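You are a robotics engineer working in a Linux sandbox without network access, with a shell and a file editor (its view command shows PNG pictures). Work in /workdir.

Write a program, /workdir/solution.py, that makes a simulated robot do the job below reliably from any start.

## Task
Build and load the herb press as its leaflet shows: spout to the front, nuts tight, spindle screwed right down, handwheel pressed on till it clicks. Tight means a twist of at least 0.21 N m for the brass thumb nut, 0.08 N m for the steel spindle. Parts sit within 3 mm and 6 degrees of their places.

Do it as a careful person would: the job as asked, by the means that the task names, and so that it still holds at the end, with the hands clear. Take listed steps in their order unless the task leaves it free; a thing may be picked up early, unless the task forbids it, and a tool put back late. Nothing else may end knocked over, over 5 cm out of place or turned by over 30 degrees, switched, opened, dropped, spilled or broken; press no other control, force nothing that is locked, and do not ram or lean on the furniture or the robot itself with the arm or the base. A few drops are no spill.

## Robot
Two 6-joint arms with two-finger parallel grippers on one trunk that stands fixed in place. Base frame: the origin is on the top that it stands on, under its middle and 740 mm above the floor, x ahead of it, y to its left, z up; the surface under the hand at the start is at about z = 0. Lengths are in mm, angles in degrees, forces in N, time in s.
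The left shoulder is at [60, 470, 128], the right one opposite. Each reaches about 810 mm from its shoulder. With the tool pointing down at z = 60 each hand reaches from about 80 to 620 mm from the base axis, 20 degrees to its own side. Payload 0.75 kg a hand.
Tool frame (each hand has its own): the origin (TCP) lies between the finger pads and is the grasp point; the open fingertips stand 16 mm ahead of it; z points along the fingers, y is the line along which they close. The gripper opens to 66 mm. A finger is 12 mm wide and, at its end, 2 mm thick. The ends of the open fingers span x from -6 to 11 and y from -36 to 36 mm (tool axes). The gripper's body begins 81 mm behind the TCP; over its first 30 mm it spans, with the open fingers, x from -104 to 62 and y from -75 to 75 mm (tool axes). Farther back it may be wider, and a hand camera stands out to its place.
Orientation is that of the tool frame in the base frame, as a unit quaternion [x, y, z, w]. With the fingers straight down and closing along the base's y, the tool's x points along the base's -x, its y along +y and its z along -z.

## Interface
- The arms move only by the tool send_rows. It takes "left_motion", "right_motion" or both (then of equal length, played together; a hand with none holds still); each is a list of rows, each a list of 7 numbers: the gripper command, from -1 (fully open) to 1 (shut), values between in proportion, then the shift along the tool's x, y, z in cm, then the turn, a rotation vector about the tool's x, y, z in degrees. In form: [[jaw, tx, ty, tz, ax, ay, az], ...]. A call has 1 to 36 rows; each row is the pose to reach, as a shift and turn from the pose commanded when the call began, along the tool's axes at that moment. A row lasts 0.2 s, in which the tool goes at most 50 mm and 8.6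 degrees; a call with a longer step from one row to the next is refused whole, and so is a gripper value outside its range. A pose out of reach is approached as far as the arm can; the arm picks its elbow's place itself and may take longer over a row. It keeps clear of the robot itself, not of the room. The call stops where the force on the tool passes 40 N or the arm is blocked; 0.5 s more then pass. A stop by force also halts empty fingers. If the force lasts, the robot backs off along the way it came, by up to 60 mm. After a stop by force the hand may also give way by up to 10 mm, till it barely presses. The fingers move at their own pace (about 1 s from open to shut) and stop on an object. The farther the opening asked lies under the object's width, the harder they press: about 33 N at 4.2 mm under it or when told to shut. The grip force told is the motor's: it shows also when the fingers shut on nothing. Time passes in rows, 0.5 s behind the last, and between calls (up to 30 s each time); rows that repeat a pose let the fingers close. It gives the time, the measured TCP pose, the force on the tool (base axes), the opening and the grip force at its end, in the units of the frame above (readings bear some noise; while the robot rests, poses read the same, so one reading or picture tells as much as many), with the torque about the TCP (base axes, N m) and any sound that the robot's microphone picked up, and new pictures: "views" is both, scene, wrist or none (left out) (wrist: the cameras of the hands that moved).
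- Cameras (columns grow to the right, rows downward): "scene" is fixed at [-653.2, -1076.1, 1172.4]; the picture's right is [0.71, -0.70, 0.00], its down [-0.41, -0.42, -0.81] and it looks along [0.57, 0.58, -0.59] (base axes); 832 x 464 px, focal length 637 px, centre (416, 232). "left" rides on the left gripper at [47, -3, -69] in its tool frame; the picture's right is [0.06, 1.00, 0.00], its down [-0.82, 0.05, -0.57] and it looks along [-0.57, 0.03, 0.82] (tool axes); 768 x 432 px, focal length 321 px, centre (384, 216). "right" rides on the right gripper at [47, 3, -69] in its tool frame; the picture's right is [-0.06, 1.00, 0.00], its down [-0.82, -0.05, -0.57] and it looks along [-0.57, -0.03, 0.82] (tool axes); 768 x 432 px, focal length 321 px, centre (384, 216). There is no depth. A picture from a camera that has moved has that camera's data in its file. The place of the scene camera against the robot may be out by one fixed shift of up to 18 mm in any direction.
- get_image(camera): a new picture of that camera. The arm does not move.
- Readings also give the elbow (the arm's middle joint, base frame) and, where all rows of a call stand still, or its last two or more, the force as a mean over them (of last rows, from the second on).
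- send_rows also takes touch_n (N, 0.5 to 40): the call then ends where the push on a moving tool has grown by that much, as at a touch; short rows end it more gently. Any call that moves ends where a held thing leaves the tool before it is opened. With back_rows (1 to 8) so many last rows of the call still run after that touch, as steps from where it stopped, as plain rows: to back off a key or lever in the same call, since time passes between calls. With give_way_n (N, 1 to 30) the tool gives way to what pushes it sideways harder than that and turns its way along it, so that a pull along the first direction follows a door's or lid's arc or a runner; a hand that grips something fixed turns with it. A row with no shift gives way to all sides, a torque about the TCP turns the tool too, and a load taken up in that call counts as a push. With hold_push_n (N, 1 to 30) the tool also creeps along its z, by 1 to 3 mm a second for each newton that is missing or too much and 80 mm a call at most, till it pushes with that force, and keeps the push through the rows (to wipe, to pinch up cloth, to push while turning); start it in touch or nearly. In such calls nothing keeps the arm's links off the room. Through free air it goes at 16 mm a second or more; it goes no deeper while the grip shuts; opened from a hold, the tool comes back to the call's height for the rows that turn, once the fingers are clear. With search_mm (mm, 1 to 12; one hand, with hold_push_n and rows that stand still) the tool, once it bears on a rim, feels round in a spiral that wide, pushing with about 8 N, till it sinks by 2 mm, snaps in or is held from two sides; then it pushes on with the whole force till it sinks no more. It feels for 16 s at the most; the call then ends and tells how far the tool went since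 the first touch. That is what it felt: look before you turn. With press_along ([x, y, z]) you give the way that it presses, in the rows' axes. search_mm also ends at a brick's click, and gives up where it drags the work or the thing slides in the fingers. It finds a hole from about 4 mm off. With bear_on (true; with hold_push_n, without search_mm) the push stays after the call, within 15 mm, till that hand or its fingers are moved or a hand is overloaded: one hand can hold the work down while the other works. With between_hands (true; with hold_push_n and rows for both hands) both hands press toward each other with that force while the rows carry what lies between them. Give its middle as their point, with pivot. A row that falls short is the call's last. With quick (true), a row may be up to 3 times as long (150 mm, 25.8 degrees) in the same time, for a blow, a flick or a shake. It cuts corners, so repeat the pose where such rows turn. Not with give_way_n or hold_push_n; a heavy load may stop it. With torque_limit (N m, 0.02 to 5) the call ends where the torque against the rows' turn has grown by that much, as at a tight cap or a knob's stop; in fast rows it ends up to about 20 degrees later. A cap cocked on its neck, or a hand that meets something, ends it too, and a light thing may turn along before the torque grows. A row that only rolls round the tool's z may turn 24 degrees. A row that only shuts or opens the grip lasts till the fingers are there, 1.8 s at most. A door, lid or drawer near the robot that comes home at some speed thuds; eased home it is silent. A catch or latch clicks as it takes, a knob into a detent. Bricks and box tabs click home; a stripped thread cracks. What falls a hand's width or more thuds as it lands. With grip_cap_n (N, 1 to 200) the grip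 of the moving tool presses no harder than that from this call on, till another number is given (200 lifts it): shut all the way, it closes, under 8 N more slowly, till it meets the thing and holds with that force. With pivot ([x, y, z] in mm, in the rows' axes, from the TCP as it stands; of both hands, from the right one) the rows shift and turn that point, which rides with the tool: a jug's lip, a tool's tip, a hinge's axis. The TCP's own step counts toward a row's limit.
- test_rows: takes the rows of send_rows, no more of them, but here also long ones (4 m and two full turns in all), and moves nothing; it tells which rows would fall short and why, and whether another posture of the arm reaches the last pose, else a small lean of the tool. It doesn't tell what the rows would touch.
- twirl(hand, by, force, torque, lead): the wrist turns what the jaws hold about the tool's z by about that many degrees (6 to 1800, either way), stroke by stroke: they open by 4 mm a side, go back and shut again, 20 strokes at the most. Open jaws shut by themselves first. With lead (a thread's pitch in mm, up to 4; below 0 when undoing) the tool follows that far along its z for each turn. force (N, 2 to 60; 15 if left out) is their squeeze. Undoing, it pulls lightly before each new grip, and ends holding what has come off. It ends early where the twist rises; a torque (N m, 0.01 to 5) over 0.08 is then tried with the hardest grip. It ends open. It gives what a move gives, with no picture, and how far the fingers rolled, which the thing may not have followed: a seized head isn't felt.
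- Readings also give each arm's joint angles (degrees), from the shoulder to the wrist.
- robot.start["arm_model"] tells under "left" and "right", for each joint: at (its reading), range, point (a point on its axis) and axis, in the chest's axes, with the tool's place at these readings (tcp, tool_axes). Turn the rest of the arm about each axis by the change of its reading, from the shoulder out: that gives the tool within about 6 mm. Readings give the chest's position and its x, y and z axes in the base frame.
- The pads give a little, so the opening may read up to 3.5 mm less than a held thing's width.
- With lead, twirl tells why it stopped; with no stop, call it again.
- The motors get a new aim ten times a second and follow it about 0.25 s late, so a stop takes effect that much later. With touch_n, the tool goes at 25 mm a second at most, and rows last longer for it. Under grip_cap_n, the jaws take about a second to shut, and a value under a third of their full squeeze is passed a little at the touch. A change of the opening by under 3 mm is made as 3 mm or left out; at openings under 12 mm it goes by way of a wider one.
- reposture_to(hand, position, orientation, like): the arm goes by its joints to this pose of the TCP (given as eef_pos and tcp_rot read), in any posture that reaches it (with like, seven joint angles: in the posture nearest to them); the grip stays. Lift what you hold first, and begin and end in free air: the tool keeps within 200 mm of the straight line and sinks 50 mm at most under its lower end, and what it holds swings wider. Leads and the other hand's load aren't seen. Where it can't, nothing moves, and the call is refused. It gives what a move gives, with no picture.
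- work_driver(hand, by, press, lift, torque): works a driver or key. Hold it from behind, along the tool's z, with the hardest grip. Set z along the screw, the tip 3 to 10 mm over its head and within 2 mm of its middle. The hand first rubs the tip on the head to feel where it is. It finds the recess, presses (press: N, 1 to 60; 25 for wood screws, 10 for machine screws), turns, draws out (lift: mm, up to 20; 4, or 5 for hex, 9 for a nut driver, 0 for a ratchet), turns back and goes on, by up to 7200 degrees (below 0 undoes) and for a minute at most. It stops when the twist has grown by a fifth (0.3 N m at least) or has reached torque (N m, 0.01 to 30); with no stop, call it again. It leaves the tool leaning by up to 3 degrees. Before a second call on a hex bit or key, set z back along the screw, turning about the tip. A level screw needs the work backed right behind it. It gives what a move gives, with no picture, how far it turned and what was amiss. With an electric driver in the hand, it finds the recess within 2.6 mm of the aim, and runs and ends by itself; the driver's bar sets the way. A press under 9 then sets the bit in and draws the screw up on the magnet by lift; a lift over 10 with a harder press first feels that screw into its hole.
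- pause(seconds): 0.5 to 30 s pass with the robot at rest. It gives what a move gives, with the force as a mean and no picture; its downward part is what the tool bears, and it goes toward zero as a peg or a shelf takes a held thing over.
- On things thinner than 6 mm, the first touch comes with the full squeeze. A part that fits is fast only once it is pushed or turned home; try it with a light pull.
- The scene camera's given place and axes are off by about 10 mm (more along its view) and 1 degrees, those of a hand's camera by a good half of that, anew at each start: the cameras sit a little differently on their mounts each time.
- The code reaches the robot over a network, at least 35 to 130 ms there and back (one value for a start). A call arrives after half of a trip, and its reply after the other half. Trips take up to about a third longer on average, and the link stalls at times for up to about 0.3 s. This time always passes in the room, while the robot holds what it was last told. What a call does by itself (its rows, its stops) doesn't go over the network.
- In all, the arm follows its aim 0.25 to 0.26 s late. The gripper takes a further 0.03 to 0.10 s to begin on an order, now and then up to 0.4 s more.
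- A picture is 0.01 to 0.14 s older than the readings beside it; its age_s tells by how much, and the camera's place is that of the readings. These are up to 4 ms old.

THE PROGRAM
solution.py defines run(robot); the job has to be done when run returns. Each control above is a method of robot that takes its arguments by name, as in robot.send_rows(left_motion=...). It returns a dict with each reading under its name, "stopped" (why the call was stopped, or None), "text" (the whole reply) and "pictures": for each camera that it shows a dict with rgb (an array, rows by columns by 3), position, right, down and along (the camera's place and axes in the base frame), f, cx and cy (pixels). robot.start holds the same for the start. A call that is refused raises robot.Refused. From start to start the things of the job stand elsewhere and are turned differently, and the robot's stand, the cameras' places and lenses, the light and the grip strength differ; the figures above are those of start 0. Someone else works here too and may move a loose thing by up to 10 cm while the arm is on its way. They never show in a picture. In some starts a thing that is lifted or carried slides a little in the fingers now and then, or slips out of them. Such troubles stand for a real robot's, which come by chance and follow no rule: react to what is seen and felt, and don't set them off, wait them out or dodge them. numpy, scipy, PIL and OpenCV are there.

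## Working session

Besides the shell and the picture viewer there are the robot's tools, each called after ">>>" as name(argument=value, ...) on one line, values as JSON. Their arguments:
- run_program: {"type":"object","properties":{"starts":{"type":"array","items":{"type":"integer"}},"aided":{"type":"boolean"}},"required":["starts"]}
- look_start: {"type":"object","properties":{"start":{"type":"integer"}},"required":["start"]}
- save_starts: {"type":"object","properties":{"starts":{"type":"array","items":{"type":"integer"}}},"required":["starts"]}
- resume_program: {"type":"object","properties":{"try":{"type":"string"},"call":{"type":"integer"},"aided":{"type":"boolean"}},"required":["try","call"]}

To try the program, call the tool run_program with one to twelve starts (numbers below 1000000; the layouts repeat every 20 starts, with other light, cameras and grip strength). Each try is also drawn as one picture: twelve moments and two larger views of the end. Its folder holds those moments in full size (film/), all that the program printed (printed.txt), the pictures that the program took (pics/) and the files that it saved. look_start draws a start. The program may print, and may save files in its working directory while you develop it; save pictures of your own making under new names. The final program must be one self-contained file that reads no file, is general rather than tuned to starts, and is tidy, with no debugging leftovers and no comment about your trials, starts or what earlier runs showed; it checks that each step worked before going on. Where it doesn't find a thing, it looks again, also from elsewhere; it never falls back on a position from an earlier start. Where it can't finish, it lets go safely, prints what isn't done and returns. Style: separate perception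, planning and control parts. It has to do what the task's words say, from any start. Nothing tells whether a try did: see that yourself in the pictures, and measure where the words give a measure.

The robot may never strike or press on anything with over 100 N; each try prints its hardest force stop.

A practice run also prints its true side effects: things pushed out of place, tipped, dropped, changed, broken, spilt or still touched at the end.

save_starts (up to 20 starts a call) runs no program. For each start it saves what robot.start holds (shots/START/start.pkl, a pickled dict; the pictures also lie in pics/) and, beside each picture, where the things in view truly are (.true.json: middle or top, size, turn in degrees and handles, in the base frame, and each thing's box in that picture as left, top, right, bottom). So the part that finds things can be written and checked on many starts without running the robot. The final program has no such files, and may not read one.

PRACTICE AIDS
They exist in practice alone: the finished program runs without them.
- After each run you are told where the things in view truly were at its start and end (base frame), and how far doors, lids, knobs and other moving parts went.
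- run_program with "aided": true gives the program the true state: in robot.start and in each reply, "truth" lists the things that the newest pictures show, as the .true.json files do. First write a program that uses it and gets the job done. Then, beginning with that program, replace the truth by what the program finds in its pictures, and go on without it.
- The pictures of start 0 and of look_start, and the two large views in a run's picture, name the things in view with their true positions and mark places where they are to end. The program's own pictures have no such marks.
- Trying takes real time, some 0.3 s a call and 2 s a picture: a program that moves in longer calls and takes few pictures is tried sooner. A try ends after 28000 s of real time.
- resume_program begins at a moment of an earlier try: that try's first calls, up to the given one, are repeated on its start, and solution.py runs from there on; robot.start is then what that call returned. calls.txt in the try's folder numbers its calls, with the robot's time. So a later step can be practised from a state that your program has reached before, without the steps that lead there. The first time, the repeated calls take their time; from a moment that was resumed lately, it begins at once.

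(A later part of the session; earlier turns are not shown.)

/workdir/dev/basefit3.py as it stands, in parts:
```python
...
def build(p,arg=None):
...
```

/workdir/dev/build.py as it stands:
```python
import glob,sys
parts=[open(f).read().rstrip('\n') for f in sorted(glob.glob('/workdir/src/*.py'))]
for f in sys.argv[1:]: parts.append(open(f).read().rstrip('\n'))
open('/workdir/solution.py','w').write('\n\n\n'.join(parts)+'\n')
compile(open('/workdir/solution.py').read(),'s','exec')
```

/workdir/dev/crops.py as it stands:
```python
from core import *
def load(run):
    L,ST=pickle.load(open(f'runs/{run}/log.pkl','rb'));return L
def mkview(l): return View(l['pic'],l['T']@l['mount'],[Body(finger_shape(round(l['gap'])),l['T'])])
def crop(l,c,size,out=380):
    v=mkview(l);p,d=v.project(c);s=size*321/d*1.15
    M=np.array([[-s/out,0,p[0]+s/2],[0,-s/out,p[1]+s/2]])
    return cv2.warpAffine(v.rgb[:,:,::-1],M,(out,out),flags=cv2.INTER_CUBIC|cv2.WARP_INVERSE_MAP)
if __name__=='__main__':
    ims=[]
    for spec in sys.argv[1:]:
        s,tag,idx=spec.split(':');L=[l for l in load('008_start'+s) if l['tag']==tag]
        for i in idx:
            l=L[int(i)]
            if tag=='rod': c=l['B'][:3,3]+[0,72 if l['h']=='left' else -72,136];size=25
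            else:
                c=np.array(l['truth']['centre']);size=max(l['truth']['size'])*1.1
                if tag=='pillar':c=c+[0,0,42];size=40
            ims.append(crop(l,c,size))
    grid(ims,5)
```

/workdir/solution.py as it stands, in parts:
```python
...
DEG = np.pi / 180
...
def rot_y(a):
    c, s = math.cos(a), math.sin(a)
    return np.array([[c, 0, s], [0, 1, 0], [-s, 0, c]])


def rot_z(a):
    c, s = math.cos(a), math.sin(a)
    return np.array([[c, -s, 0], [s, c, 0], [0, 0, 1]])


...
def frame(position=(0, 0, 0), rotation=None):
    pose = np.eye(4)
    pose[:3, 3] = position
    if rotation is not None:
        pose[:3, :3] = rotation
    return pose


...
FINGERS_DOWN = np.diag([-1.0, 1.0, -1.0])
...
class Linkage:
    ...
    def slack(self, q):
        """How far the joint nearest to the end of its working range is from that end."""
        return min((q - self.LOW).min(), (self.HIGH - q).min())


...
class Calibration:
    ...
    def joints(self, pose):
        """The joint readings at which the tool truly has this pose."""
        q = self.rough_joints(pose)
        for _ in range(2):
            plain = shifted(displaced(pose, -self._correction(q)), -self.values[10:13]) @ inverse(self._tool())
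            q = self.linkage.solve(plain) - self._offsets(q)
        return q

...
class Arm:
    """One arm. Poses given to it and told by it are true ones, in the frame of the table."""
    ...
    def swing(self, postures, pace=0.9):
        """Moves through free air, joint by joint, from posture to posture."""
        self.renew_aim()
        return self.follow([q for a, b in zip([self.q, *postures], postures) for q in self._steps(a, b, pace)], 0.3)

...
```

View /workdir/pics/a.png

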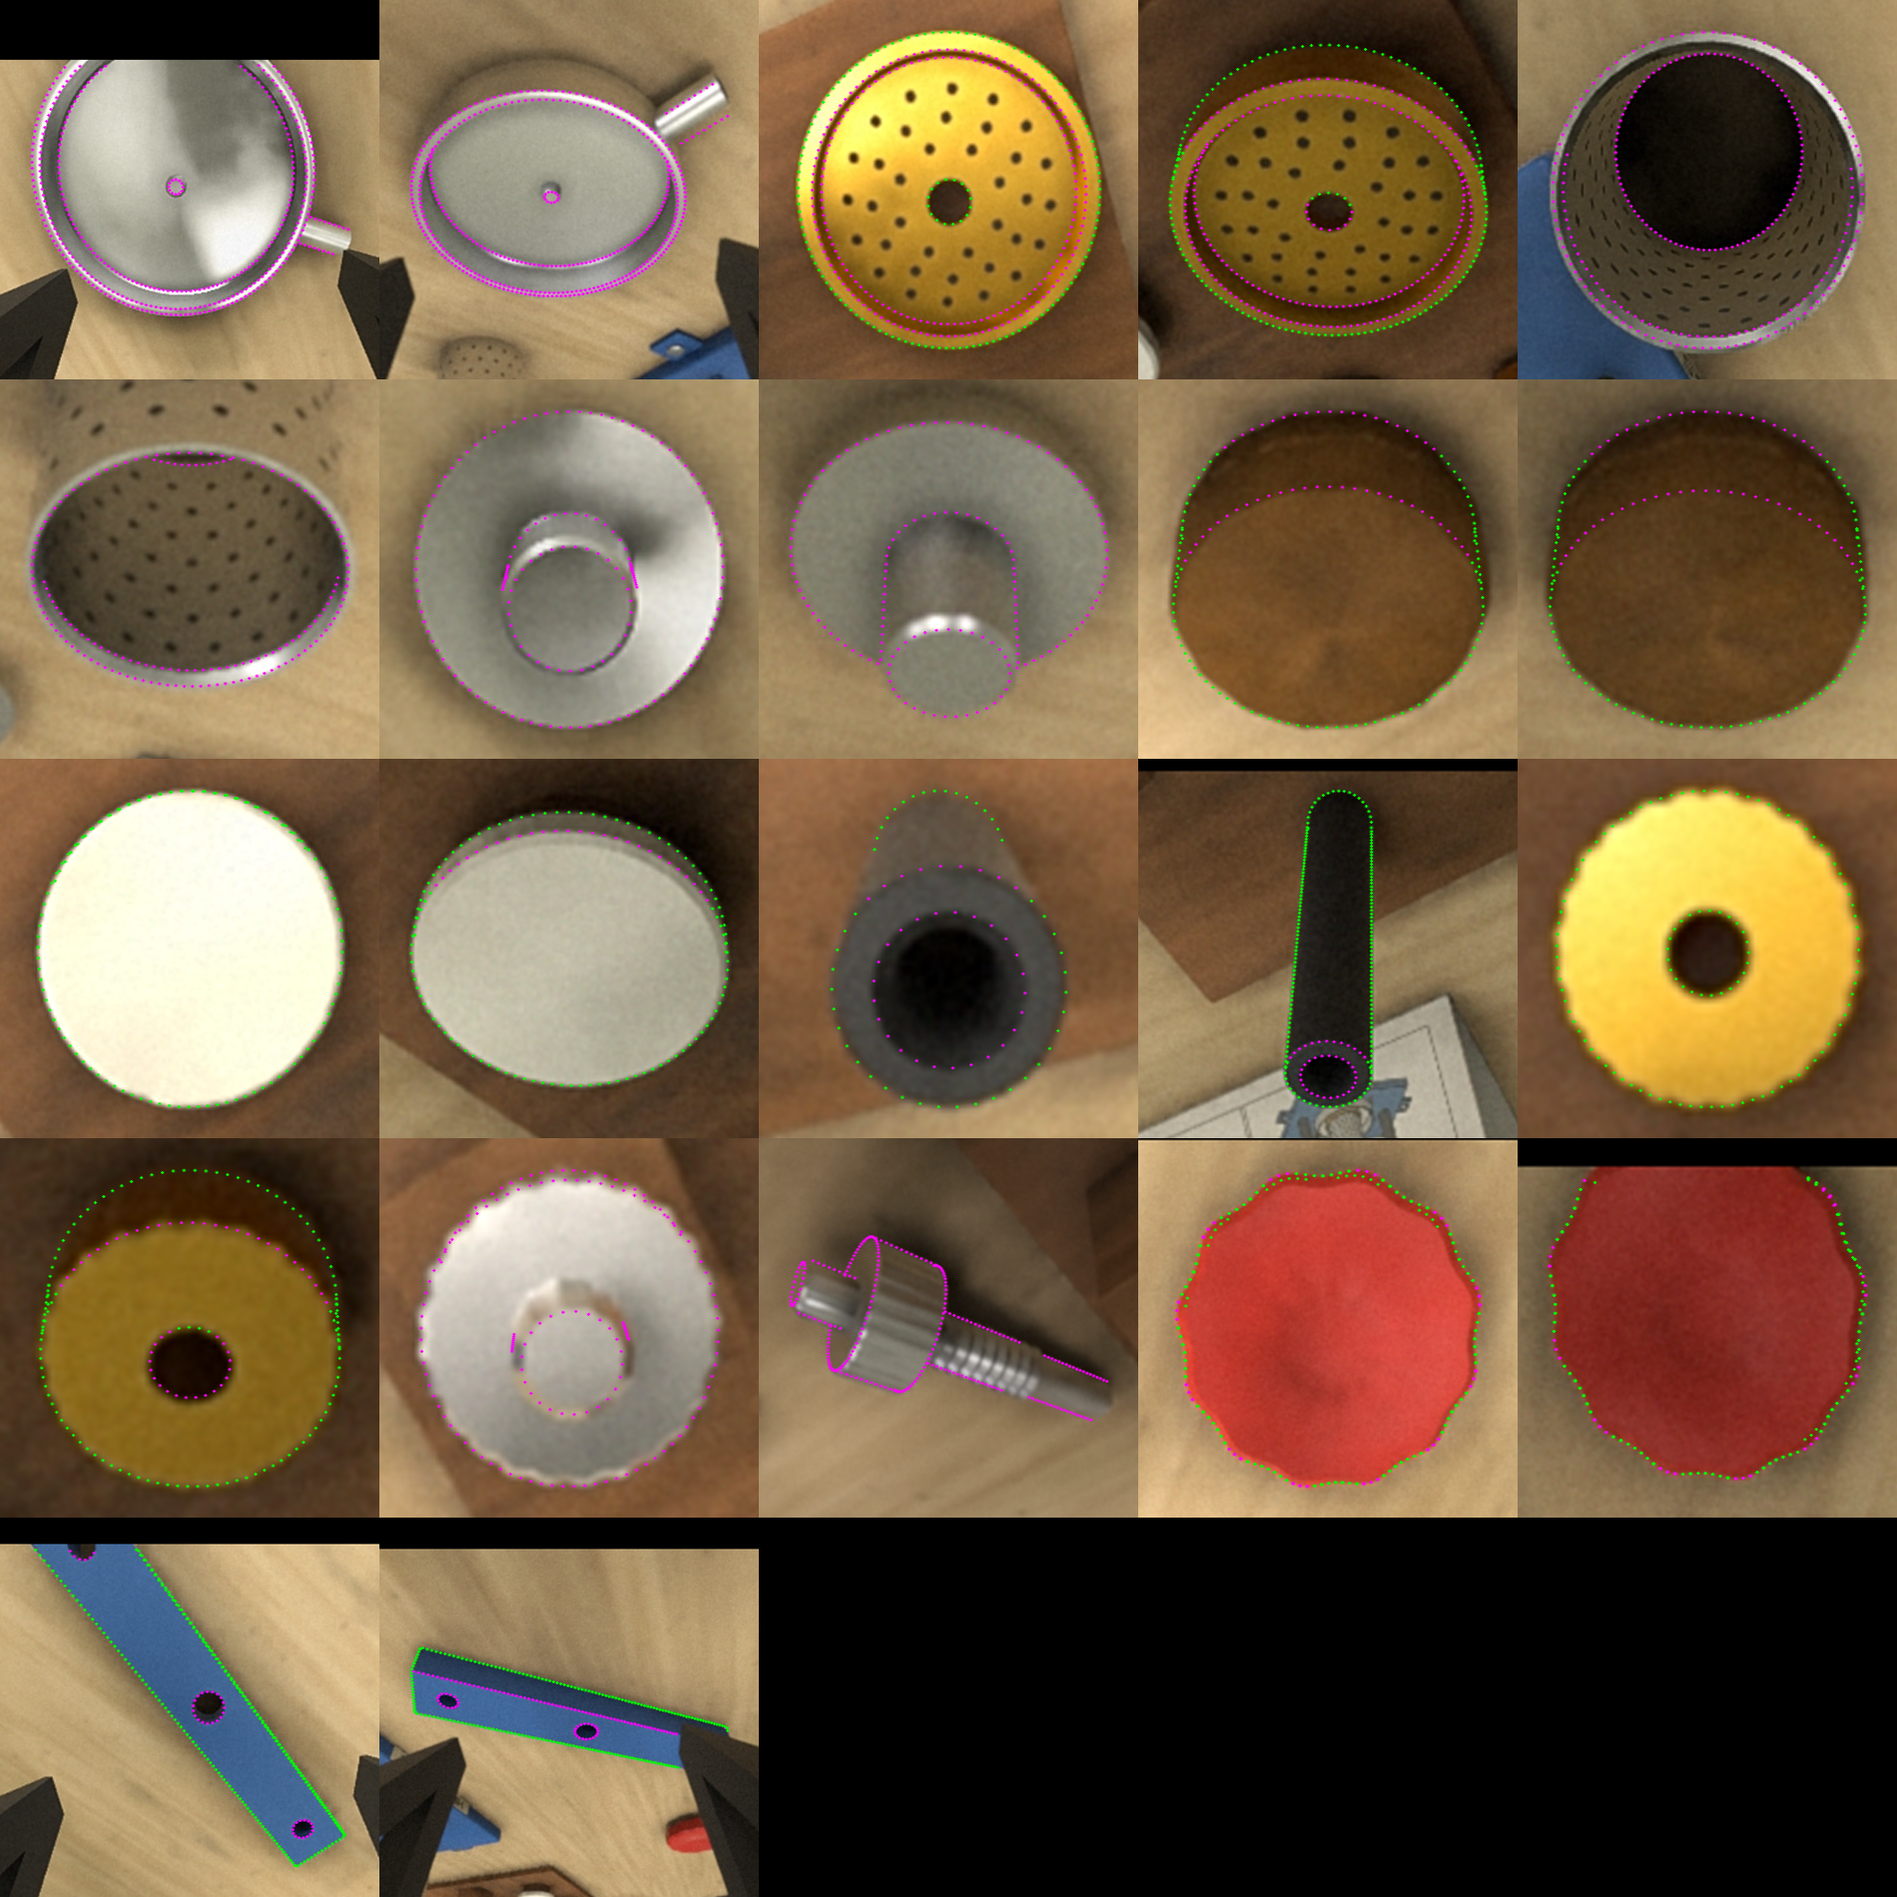

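```bash
cd /workdir
cat > dev/x_survey.py <<'E'
import pickle
def ori(yaw,pitch=0,roll=0): return rot_z(yaw*DEG)@rot_y(-pitch*DEG)@FINGERS_DOWN@rot_z(roll*DEG)
def run(robot):
    LOG=[];TR={}
    arms={h:Arm(robot,h) for h in('left','right')}
    def park(A): A.swing([A.calibration.joints(frame((270,np.sign(A.linkage.shoulder[1])*450,270),ori(0)))])
    def snap(A,tag):
        r=robot.get_image(camera=A.side);p=r['pictures'][A.side]
        for t in r.get('truth',[]):TR[t['name'],tuple(t['centre'])]=t
        LOG.append(dict(tag=tag,h=A.side,q=A.q,pic=dict(rgb=p['rgb'],f=p['f'],cx=p['cx'],cy=p['cy']),gap=A.gap))
    park(arms['right'])
    for h,A in arms.items():
        s=np.sign(A.linkage.shoulder[1])
        for x,y,z,yaw,pitch,roll in((130,230,270,0,-6,0),(240,240,280,0,0,0),(340,260,280,0,5,0),(420,240,290,0,20,0),(340,90,290,-10,25,0),(290,60,260,-30,0,0),(170,70,260,-20,0,0),(340,130,250,-60,0,-60),(330,100,240,-60,0,70)):
            q=A.calibration.joints(frame((x,s*y,z),ori(s*yaw,pitch,s*roll)))
            if A.linkage.slack(q)<0: print('skip',x,y);continue
            A.swing([q]);snap(A,'survey')
        park(A)
    pickle.dump((LOG,list(TR.values()),{h:dict(robot.start['pictures'][h]) for h in arms}),open('log.pkl','wb'))
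E
python3 dev/build.py dev/x_survey.py
```

```text
(no output)
```

>>> run_program(starts=[1,2,3,6,10,13,14,15,16,17], aided=true)

```text
start 1: the program ran to its end; ended at 49 s after 41 calls; force stops 0; side effects: none; picture: runs/009_start1/film.png
truly, at the start (base frame, mm): drip pan middle [245.0, -232.0, 10.0], turned -160.0 degrees; brass sieve middle [306.0, 306.0, 27.0], turned -81.0 degrees; perforated cylinder middle [106.0, 23.0, 30.0], turned -101.0 degrees; herb bag middle [397.0, -267.0, 10.0], turned 109.0 degrees; white divider middle [318.0, 227.0, 25.0], turned -81.0 degrees; herb bag middle [368.0, -176.0, 10.0], turned -155.0 degrees; steel ram middle [468.0, -10.0, 15.0], turned 61.0 degrees; black pillar middle [441.0, 326.0, 59.0], turned -81.0 degrees; black pillar middle [450.0, 270.0, 59.0], turned -81.0 degrees; blue crossbeam middle [182.0, -58.0, 9.0], turned -10.0 degrees; brass thumb nut middle [370.0, 331.0, 18.0], turned 69.0 degrees; brass thumb nut middle [384.0, 274.0, 18.0], turned -81.0 degrees; steel spindle middle [400.0, 222.0, 47.0], turned -81.0 degrees; red handwheel middle [183.0, 135.0, 9.0], turned -26.0 degrees; green sprayer middle [280.0, -455.0, 46.0], turned -59.0 degrees; wooden parts board middle [374.0, 270.0, 20.0], turned -81.0 degrees
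truly, at the end (base frame, mm): drip pan middle [245.0, -232.0, 10.0], turned -160.0 degrees; brass sieve middle [306.0, 306.0, 27.0], turned -81.0 degrees; perforated cylinder middle [106.0, 23.0, 30.0], turned -101.0 degrees; herb bag middle [397.0, -267.0, 10.0], turned 109.0 degrees; herb bag middle [368.0, -176.0, 10.0], turned -155.0 degrees; steel ram middle [468.0, -10.0, 15.0], turned 61.0 degrees; black pillar middle [441.0, 326.0, 59.0], turned -81.0 degrees; blue crossbeam middle [182.0, -58.0, 9.0], turned -10.0 degrees; brass thumb nut middle [370.0, 331.0, 18.0], turned 69.0 degrees; steel spindle middle [400.0, 222.0, 47.0], turned -81.0 degrees; red handwheel middle [183.0, 135.0, 9.0], turned -26.0 degrees; green sprayer middle [280.0, -455.0, 46.0], turned -59.0 degrees; green sprayer middle [230.0, -455.0, 46.0], turned 34.0 degrees; green sprayer middle [280.0, -505.0, 46.0], turned -28.0 degrees; green sprayer middle [230.0, -505.0, 46.0], turned 65.0 degrees; green sprayer middle [280.0, -555.0, 46.0], turned 3.0 degrees

start 2: the program ran to its end; ended at 49 s after 41 calls; force stops 0; side effects: none; picture: runs/009_start2/film.png
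truly, at the start (base frame, mm): drip pan middle [250.0, -125.0, 10.0], turned 26.0 degrees; brass sieve middle [329.0, 321.0, 27.0], turned -89.0 degrees; perforated cylinder middle [463.0, 43.0, 30.0], turned -40.0 degrees; herb bag middle [467.0, -159.0, 10.0], turned -123.0 degrees; white divider middle [331.0, 241.0, 25.0], turned -89.0 degrees; herb bag middle [399.0, -289.0, 10.0], turned 134.0 degrees; steel ram middle [462.0, -59.0, 15.0], turned -113.0 degrees; black pillar middle [466.0, 324.0, 59.0], turned -89.0 degrees; black pillar middle [467.0, 267.0, 59.0], turned -89.0 degrees; blue crossbeam middle [186.0, 44.0, 9.0], turned 166.0 degrees; brass thumb nut middle [401.0, 330.0, 18.0], turned -89.0 degrees; brass thumb nut middle [402.0, 280.0, 18.0], turned -89.0 degrees; steel spindle middle [411.0, 226.0, 47.0], turned -89.0 degrees; red handwheel middle [214.0, 151.0, 9.0], turned 165.0 degrees; wooden parts board middle [392.0, 277.0, 20.0], turned -89.0 degrees; green sprayer middle [280.0, -405.0, 46.0], turned -59.0 degrees
truly, at the end (base frame, mm): drip pan middle [250.0, -125.0, 10.0], turned 26.0 degrees; brass sieve middle [329.0, 321.0, 27.0], turned -89.0 degrees; perforated cylinder middle [463.0, 43.0, 30.0], turned -40.0 degrees; herb bag middle [467.0, -159.0, 10.0], turned -123.0 degrees; white divider middle [331.0, 241.0, 25.0], turned -89.0 degrees; herb bag middle [399.0, -289.0, 10.0], turned 134.0 degrees; steel ram middle [462.0, -59.0, 15.0], turned -113.0 degrees; black pillar middle [466.0, 324.0, 59.0], turned -89.0 degrees; black pillar middle [467.0, 267.0, 59.0], turned -89.0 degrees; blue crossbeam middle [186.0, 44.0, 9.0], turned 166.0 degrees; brass thumb nut middle [401.0, 330.0, 18.0], turned -89.0 degrees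; brass thumb nut middle [402.0, 280.0, 18.0], turned -89.0 degrees; red handwheel middle [214.0, 151.0, 9.0], turned 165.0 degrees; green sprayer middle [280.0, -455.0, 46.0], turned -28.0 degrees; green sprayer middle [230.0, -455.0, 46.0], turned 65.0 degrees; green sprayer middle [280.0, -405.0, 46.0], turned -59.0 degrees

start 3: the program ran to its end; ended at 53 s after 41 calls; force stops 0; side effects: none; picture: runs/009_start3/film.png
truly, at the start (base frame, mm): drip pan middle [461.0, 59.0, 10.0], turned 170.0 degrees; brass sieve middle [337.0, 310.0, 27.0], turned -80.0 degrees; perforated cylinder middle [299.0, -123.0, 30.0], turned 78.0 degrees; herb bag middle [221.0, -127.0, 10.0], turned -120.0 degrees; white divider middle [351.0, 231.0, 25.0], turned -80.0 degrees; herb bag middle [469.0, -159.0, 10.0], turned -103.0 degrees; steel ram middle [531.0, -228.0, 15.0], turned -165.0 degrees; black pillar middle [472.0, 333.0, 59.0], turned -80.0 degrees; black pillar middle [482.0, 277.0, 59.0], turned -80.0 degrees; blue crossbeam middle [139.0, -79.0, 9.0], turned 101.0 degrees; brass thumb nut middle [407.0, 329.0, 18.0], turned -80.0 degrees; brass thumb nut middle [416.0, 280.0, 18.0], turned -80.0 degrees; steel spindle middle [449.0, 152.0, 11.0], turned 135.0 degrees; red handwheel middle [145.0, 192.0, 9.0], turned -36.0 degrees; wooden parts board middle [406.0, 276.0, 20.0], turned -80.0 degrees; green sprayer middle [280.0, -405.0, 46.0], turned -59.0 degrees
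truly, at the end (base frame, mm): drip pan middle [461.0, 59.0, 10.0], turned 170.0 degrees; brass sieve middle [337.0, 310.0, 27.0], turned -80.0 degrees; perforated cylinder middle [299.0, -123.0, 30.0], turned 78.0 degrees; herb bag middle [221.0, -127.0, 10.0], turned -120.0 degrees; white divider middle [351.0, 231.0, 25.0], turned -80.0 degrees; herb bag middle [469.0, -159.0, 10.0], turned -103.0 degrees; steel ram middle [531.0, -228.0, 15.0], turned -165.0 degrees; black pillar middle [472.0, 333.0, 59.0], turned -80.0 degrees; black pillar middle [482.0, 277.0, 59.0], turned -80.0 degrees; blue crossbeam middle [139.0, -79.0, 9.0], turned 101.0 degrees; brass thumb nut middle [407.0, 329.0, 18.0], turned -80.0 degrees; brass thumb nut middle [416.0, 280.0, 18.0], turned -80.0 degrees; steel spindle middle [449.0, 152.0, 11.0], turned 135.0 degrees; red handwheel middle [145.0, 192.0, 9.0], turned -36.0 degrees; green sprayer middle [280.0, -455.0, 46.0], turned -28.0 degrees; green sprayer middle [230.0, -455.0, 46.0], turned 65.0 degrees

start 6: the program ran to its end; ended at 52 s after 41 calls; force stops 0; side effects: none; picture: runs/009_start6/film.png
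truly, at the start (base frame, mm): drip pan middle [251.0, -208.0, 10.0], turned -121.0 degrees; brass sieve middle [334.0, 355.0, 27.0], turned -93.0 degrees; perforated cylinder middle [330.0, -324.0, 30.0], turned -93.0 degrees; herb bag middle [378.0, -180.0, 10.0], turned -112.0 degrees; white divider middle [330.0, 275.0, 25.0], turned -93.0 degrees; herb bag middle [541.0, -202.0, 10.0], turned -27.0 degrees; steel ram middle [241.0, -75.0, 15.0], turned 10.0 degrees; black pillar middle [471.0, 347.0, 59.0], turned -93.0 degrees; black pillar middle [468.0, 290.0, 59.0], turned -93.0 degrees; blue crossbeam middle [99.0, 134.0, 9.0], turned -118.0 degrees; brass thumb nut middle [407.0, 357.0, 18.0], turned -93.0 degrees; brass thumb nut middle [404.0, 308.0, 18.0], turned -93.0 degrees; steel spindle middle [409.0, 253.0, 47.0], turned -93.0 degrees; red handwheel middle [216.0, 166.0, 9.0], turned 114.0 degrees; wooden parts board middle [394.0, 306.0, 20.0], turned -93.0 degrees; press leaflet middle [640.0, 111.0, 133.0], turned -90.0 degrees
truly, at the end (base frame, mm): drip pan middle [251.0, -208.0, 10.0], turned -121.0 degrees; brass sieve middle [334.0, 355.0, 27.0], turned -93.0 degrees; perforated cylinder middle [330.0, -324.0, 30.0], turned -93.0 degrees; herb bag middle [378.0, -180.0, 10.0], turned -112.0 degrees; white divider middle [330.0, 275.0, 25.0], turned -93.0 degrees; herb bag middle [541.0, -202.0, 10.0], turned -27.0 degrees; steel ram middle [241.0, -75.0, 15.0], turned 10.0 degrees; blue crossbeam middle [99.0, 134.0, 9.0], turned -118.0 degrees; brass thumb nut middle [407.0, 357.0, 18.0], turned -93.0 degrees; steel spindle middle [409.0, 253.0, 47.0], turned -93.0 degrees; red handwheel middle [216.0, 166.0, 9.0], turned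 114.0 degrees; green sprayer middle [280.0, -455.0, 46.0], turned -28.0 degrees; green sprayer middle [230.0, -455.0, 46.0], turned 65.0 degrees; green sprayer middle [280.0, -405.0, 46.0], turned -59.0 degrees; green sprayer middle [280.0, -505.0, 46.0], turned 3.0 degrees; green sprayer middle [230.0, -405.0, 46.0], turned 34.0 degrees

start 10: the program ran to its end; ended at 48 s after 41 calls; force stops 0; side effects: none; picture: runs/009_start10/film.png
truly, at the start (base frame, mm): drip pan middle [459.0, -84.0, 10.0], turned -4.0 degrees; brass sieve middle [343.0, 350.0, 27.0], turned -94.0 degrees; perforated cylinder middle [232.0, -262.0, 30.0], turned 130.0 degrees; herb bag middle [324.0, -271.0, 10.0], turned 31.0 degrees; white divider middle [338.0, 271.0, 25.0], turned -94.0 degrees; herb bag middle [359.0, -165.0, 10.0], turned -124.0 degrees; steel ram middle [597.0, -223.0, 15.0], turned 165.0 degrees; black pillar middle [480.0, 341.0, 59.0], turned -94.0 degrees; black pillar middle [476.0, 285.0, 59.0], turned -94.0 degrees; blue crossbeam middle [225.0, -25.0, 9.0], turned -107.0 degrees; brass thumb nut middle [415.0, 353.0, 18.0], turned -94.0 degrees; brass thumb nut middle [412.0, 303.0, 18.0], turned -94.0 degrees; steel spindle middle [444.0, 187.0, 11.0], turned -104.0 degrees; red handwheel middle [228.0, 264.0, 9.0], turned -25.0 degrees; green sprayer middle [280.0, -405.0, 46.0], turned -59.0 degrees; green sprayer middle [230.0, -405.0, 46.0], turned 34.0 degrees
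truly, at the end (base frame, mm): drip pan middle [459.0, -84.0, 10.0], turned -4.0 degrees; brass sieve middle [343.0, 350.0, 27.0], turned -94.0 degrees; perforated cylinder middle [232.0, -262.0, 30.0], turned 130.0 degrees; herb bag middle [324.0, -271.0, 10.0], turned 31.0 degrees; herb bag middle [359.0, -165.0, 10.0], turned -124.0 degrees; steel ram middle [597.0, -223.0, 15.0], turned 165.0 degrees; black pillar middle [476.0, 285.0, 59.0], turned -94.0 degrees; blue crossbeam middle [225.0, -25.0, 9.0], turned -107.0 degrees; steel spindle middle [444.0, 187.0, 11.0], turned -104.0 degrees; red handwheel middle [228.0, 264.0, 9.0], turned -25.0 degrees; green sprayer middle [280.0, -455.0, 46.0], turned -28.0 degrees; green sprayer middle [230.0, -455.0, 46.0], turned 65.0 degrees; green sprayer middle [280.0, -405.0, 46.0], turned -59.0 degrees; green sprayer middle [280.0, -505.0, 46.0], turned 3.0 degrees; green sprayer middle [230.0, -405.0, 46.0], turned 34.0 degrees; green sprayer middle [230.0, -505.0, 46.0], turned 96.0 degrees

start 13: the program ran to its end; ended at 49 s after 41 calls; force stops 0; side effects: none; picture: runs/009_start13/film.png
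truly, at the start (base frame, mm): drip pan middle [449.0, -179.0, 10.0], turned -88.0 degrees; brass sieve middle [347.0, 448.0, 27.0], turned -105.0 degrees; perforated cylinder middle [477.0, 230.0, 30.0], turned 124.0 degrees; herb bag middle [246.0, -76.0, 10.0], turned -77.0 degrees; white divider middle [326.0, 371.0, 25.0], turned -105.0 degrees; herb bag middle [477.0, -55.0, 10.0], turned 124.0 degrees; steel ram middle [593.0, -144.0, 15.0], turned 105.0 degrees; black pillar middle [479.0, 411.0, 59.0], turned -105.0 degrees; black pillar middle [464.0, 356.0, 59.0], turned -105.0 degrees; blue crossbeam middle [298.0, -6.0, 9.0], turned 0.0 degrees; brass thumb nut middle [418.0, 435.0, 18.0], turned -105.0 degrees; brass thumb nut middle [424.0, 382.0, 18.0], turned 161.0 degrees; steel spindle middle [384.0, 274.0, 11.0], turned 43.0 degrees; red handwheel middle [154.0, 293.0, 9.0], turned -33.0 degrees; green sprayer middle [280.0, -305.0, 46.0], turned -59.0 degrees; green sprayer middle [230.0, -305.0, 46.0], turned 34.0 degrees
truly, at the end (base frame, mm): drip pan middle [449.0, -179.0, 10.0], turned -88.0 degrees; brass sieve middle [347.0, 448.0, 27.0], turned -105.0 degrees; perforated cylinder middle [477.0, 230.0, 30.0], turned 124.0 degrees; herb bag middle [246.0, -76.0, 10.0], turned -77.0 degrees; white divider middle [326.0, 371.0, 25.0], turned -105.0 degrees; herb bag middle [477.0, -55.0, 10.0], turned 124.0 degrees; steel ram middle [593.0, -144.0, 15.0], turned 105.0 degrees; black pillar middle [479.0, 411.0, 59.0], turned -105.0 degrees; black pillar middle [464.0, 356.0, 59.0], turned -105.0 degrees; blue crossbeam middle [298.0, -6.0, 9.0], turned 0.0 degrees; brass thumb nut middle [418.0, 435.0, 18.0], turned -105.0 degrees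; brass thumb nut middle [424.0, 382.0, 18.0], turned 161.0 degrees; steel spindle middle [384.0, 274.0, 11.0], turned 43.0 degrees; red handwheel middle [154.0, 293.0, 9.0], turned -33.0 degrees; green sprayer middle [280.0, -405.0, 46.0], turned 3.0 degrees; green sprayer middle [230.0, -405.0, 46.0], turned 96.0 degrees

start 14: the program ran to its end; ended at 49 s after 41 calls; force stops 0; side effects: none; picture: runs/009_start14/film.png
truly, at the start (base frame, mm): drip pan middle [149.0, -259.0, 10.0], turned -77.0 degrees; brass sieve middle [347.0, 364.0, 27.0], turned -93.0 degrees; perforated cylinder middle [477.0, -176.0, 30.0], turned 130.0 degrees; herb bag middle [454.0, -93.0, 10.0], turned -95.0 degrees; white divider middle [343.0, 284.0, 25.0], turned -93.0 degrees; herb bag middle [476.0, 27.0, 10.0], turned -39.0 degrees; steel ram middle [367.0, -115.0, 15.0], turned 161.0 degrees; black pillar middle [484.0, 358.0, 59.0], turned -93.0 degrees; black pillar middle [481.0, 301.0, 59.0], turned -93.0 degrees; blue crossbeam middle [197.0, -18.0, 9.0], turned -132.0 degrees; brass thumb nut middle [420.0, 368.0, 18.0], turned -93.0 degrees; brass thumb nut middle [417.0, 318.0, 18.0], turned -93.0 degrees; red handwheel middle [165.0, 196.0, 9.0], turned -158.0 degrees; wooden parts board middle [407.0, 316.0, 20.0], turned -93.0 degrees; green sprayer middle [280.0, -405.0, 46.0], turned -59.0 degrees; green sprayer middle [230.0, -405.0, 46.0], turned 34.0 degrees
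truly, at the end (base frame, mm): drip pan middle [149.0, -259.0, 10.0], turned -77.0 degrees; brass sieve middle [347.0, 364.0, 27.0], turned -93.0 degrees; perforated cylinder middle [477.0, -176.0, 30.0], turned 130.0 degrees; herb bag middle [454.0, -93.0, 10.0], turned -95.0 degrees; herb bag middle [476.0, 27.0, 10.0], turned -39.0 degrees; steel ram middle [367.0, -115.0, 15.0], turned 161.0 degrees; black pillar middle [484.0, 358.0, 59.0], turned -93.0 degrees; blue crossbeam middle [197.0, -18.0, 9.0], turned -132.0 degrees; brass thumb nut middle [420.0, 368.0, 18.0], turned -93.0 degrees; steel spindle middle [422.0, 263.0, 47.0], turned -93.0 degrees; red handwheel middle [165.0, 196.0, 9.0], turned -158.0 degrees; green sprayer middle [280.0, -455.0, 46.0], turned -28.0 degrees; green sprayer middle [230.0, -455.0, 46.0], turned 65.0 degrees; green sprayer middle [280.0, -405.0, 46.0], turned -59.0 degrees; green sprayer middle [230.0, -405.0, 46.0], turned 34.0 degrees; green sprayer middle [280.0, -505.0, 46.0], turned 3.0 degrees

start 15: the program ran to its end; ended at 50 s after 41 calls; force stops 0; side effects: none; picture: runs/009_start15/film.png
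truly, at the start (base frame, mm): drip pan middle [266.0, -291.0, 10.0], turned -8.0 degrees; brass sieve middle [336.0, 228.0, 27.0], turned -89.0 degrees; perforated cylinder middle [245.0, -83.0, 30.0], turned -166.0 degrees; herb bag middle [460.0, -222.0, 10.0], turned 53.0 degrees; white divider middle [337.0, 148.0, 25.0], turned -89.0 degrees; herb bag middle [461.0, -132.0, 10.0], turned -180.0 degrees; steel ram middle [450.0, -314.0, 15.0], turned -2.0 degrees; black pillar middle [473.0, 231.0, 59.0], turned -89.0 degrees; black pillar middle [474.0, 174.0, 59.0], turned -89.0 degrees; blue crossbeam middle [125.0, -114.0, 9.0], turned 131.0 degrees; brass thumb nut middle [407.0, 237.0, 18.0], turned -89.0 degrees; brass thumb nut middle [408.0, 187.0, 18.0], turned -89.0 degrees; steel spindle middle [418.0, 133.0, 47.0], turned -89.0 degrees; red handwheel middle [134.0, 123.0, 9.0], turned 156.0 degrees; white roller ball middle [395.0, 430.0, 19.0], turned 90.0 degrees; white roller ball middle [470.0, 430.0, 19.0], turned 90.0 degrees
truly, at the end (base frame, mm): drip pan middle [266.0, -291.0, 10.0], turned -8.0 degrees; brass sieve middle [336.0, 228.0, 27.0], turned -89.0 degrees; perforated cylinder middle [245.0, -83.0, 30.0], turned -166.0 degrees; herb bag middle [460.0, -222.0, 10.0], turned 53.0 degrees; white divider middle [337.0, 148.0, 25.0], turned -89.0 degrees; herb bag middle [461.0, -132.0, 10.0], turned -180.0 degrees; steel ram middle [450.0, -314.0, 15.0], turned -2.0 degrees; black pillar middle [473.0, 231.0, 59.0], turned -89.0 degrees; black pillar middle [474.0, 174.0, 59.0], turned -89.0 degrees; blue crossbeam middle [125.0, -114.0, 9.0], turned 131.0 degrees; brass thumb nut middle [407.0, 237.0, 18.0], turned -89.0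 degrees; brass thumb nut middle [408.0, 187.0, 18.0], turned -89.0 degrees; steel spindle middle [418.0, 133.0, 47.0], turned -89.0 degrees; red handwheel middle [134.0, 123.0, 9.0], turned 156.0 degrees; green sprayer middle [280.0, -505.0, 46.0], turned -59.0 degrees; green sprayer middle [230.0, -505.0, 46.0], turned 34.0 degrees

start 16: the program ran to its end; ended at 52 s after 41 calls; force stops 0; side effects: none; picture: runs/009_start16/film.png
truly, at the start (base frame, mm): drip pan middle [222.0, -222.0, 10.0], turned -67.0 degrees; brass sieve middle [303.0, 313.0, 27.0], turned -81.0 degrees; perforated cylinder middle [456.0, 22.0, 30.0], turned 101.0 degrees; herb bag middle [268.0, 51.0, 10.0], turned -131.0 degrees; white divider middle [317.0, 234.0, 25.0], turned -81.0 degrees; herb bag middle [647.0, -114.0, 10.0], turned -155.0 degrees; steel ram middle [393.0, -154.0, 15.0], turned 75.0 degrees; black pillar middle [439.0, 336.0, 59.0], turned -81.0 degrees; black pillar middle [448.0, 279.0, 59.0], turned -81.0 degrees; blue crossbeam middle [180.0, 43.0, 9.0], turned -104.0 degrees; brass thumb nut middle [373.0, 332.0, 18.0], turned -81.0 degrees; brass thumb nut middle [382.0, 283.0, 18.0], turned -81.0 degrees; steel spindle middle [398.0, 231.0, 47.0], turned -81.0 degrees; red handwheel middle [167.0, 186.0, 9.0], turned 80.0 degrees; wooden parts board middle [372.0, 279.0, 20.0], turned -81.0 degrees; green sprayer middle [280.0, -405.0, 46.0], turned -59.0 degrees
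truly, at the end (base frame, mm): drip pan middle [222.0, -222.0, 10.0], turned -67.0 degrees; brass sieve middle [303.0, 313.0, 27.0], turned -81.0 degrees; perforated cylinder middle [456.0, 22.0, 30.0], turned 101.0 degrees; herb bag middle [268.0, 51.0, 10.0], turned -131.0 degrees; white divider middle [317.0, 234.0, 25.0], turned -81.0 degrees; steel ram middle [393.0, -154.0, 15.0], turned 75.0 degrees; black pillar middle [439.0, 336.0, 59.0], turned -81.0 degrees; black pillar middle [448.0, 279.0, 59.0], turned -81.0 degrees; blue crossbeam middle [180.0, 43.0, 9.0], turned -104.0 degrees; brass thumb nut middle [373.0, 332.0, 18.0], turned -81.0 degrees; brass thumb nut middle [382.0, 283.0, 18.0], turned -81.0 degrees; steel spindle middle [398.0, 231.0, 47.0], turned -81.0 degrees; red handwheel middle [167.0, 186.0, 9.0], turned 80.0 degrees; green sprayer middle [280.0, -455.0, 46.0], turned -28.0 degrees; green sprayer middle [230.0, -455.0, 46.0], turned 65.0 degrees; green sprayer middle [280.0, -405.0, 46.0], turned -59.0 degrees

start 17: the program ran to its end; ended at 48 s after 41 calls; force stops 0; side effects: none; picture: runs/009_start17/film.png
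truly, at the start (base frame, mm): drip pan middle [339.0, -120.0, 10.0], turned 11.0 degrees; brass sieve middle [297.0, 423.0, 27.0], turned -80.0 degrees; perforated cylinder middle [291.0, 6.0, 30.0], turned 60.0 degrees; herb bag middle [444.0, 23.0, 10.0], turned -137.0 degrees; white divider middle [311.0, 344.0, 25.0], turned -80.0 degrees; herb bag middle [582.0, -168.0, 10.0], turned 28.0 degrees; steel ram middle [192.0, -6.0, 15.0], turned -131.0 degrees; black pillar middle [432.0, 448.0, 59.0], turned -80.0 degrees; black pillar middle [442.0, 392.0, 59.0], turned -80.0 degrees; blue crossbeam middle [145.0, 138.0, 9.0], turned -9.0 degrees; brass thumb nut middle [366.0, 443.0, 18.0], turned -80.0 degrees; brass thumb nut middle [375.0, 394.0, 18.0], turned -80.0 degrees; steel spindle middle [393.0, 342.0, 47.0], turned -80.0 degrees; red handwheel middle [170.0, 305.0, 9.0], turned 167.0 degrees; green sprayer middle [280.0, -405.0, 46.0], turned 3.0 degrees; green sprayer middle [230.0, -405.0, 46.0], turned 96.0 degrees
truly, at the end (base frame, mm): drip pan middle [339.0, -120.0, 10.0], turned 11.0 degrees; brass sieve middle [297.0, 423.0, 27.0], turned -80.0 degrees; perforated cylinder middle [291.0, 6.0, 30.0], turned 60.0 degrees; herb bag middle [444.0, 23.0, 10.0], turned -137.0 degrees; white divider middle [311.0, 344.0, 25.0], turned -80.0 degrees; herb bag middle [582.0, -168.0, 10.0], turned 28.0 degrees; steel ram middle [192.0, -6.0, 15.0], turned -131.0 degrees; black pillar middle [432.0, 448.0, 59.0], turned -80.0 degrees; black pillar middle [442.0, 392.0, 59.0], turned -80.0 degrees; blue crossbeam middle [145.0, 138.0, 9.0], turned -9.0 degrees; brass thumb nut middle [366.0, 443.0, 18.0], turned -80.0 degrees; brass thumb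 nut middle [375.0, 394.0, 18.0], turned -80.0 degrees; steel spindle middle [393.0, 342.0, 47.0], turned -80.0 degrees; red handwheel middle [170.0, 305.0, 9.0], turned 167.0 degrees; green sprayer middle [280.0, -405.0, 46.0], turned 3.0 degrees; green sprayer middle [230.0, -405.0, 46.0], turned 96.0 degrees
```

```bash
cd /workdir && cat > dev/sheet.py <<'E'
import pickle,cv2,numpy as np,sys
L,T,S=pickle.load(open(f'runs/009_start{sys.argv[1]}/log.pkl','rb'))
ims=[cv2.resize(l['pic']['rgb'][::-1,::-1,::-1],(480,270),interpolation=cv2.INTER_AREA) for l in L][:18]
while len(ims)%4:ims.append(0*ims[0])
cv2.imwrite('pics/a.png',np.vstack([np.hstack(ims[i:i+4]) for i in range(0,len(ims),4)]))
E
python3 dev/sheet.py 16
```

```text
(no output)
```

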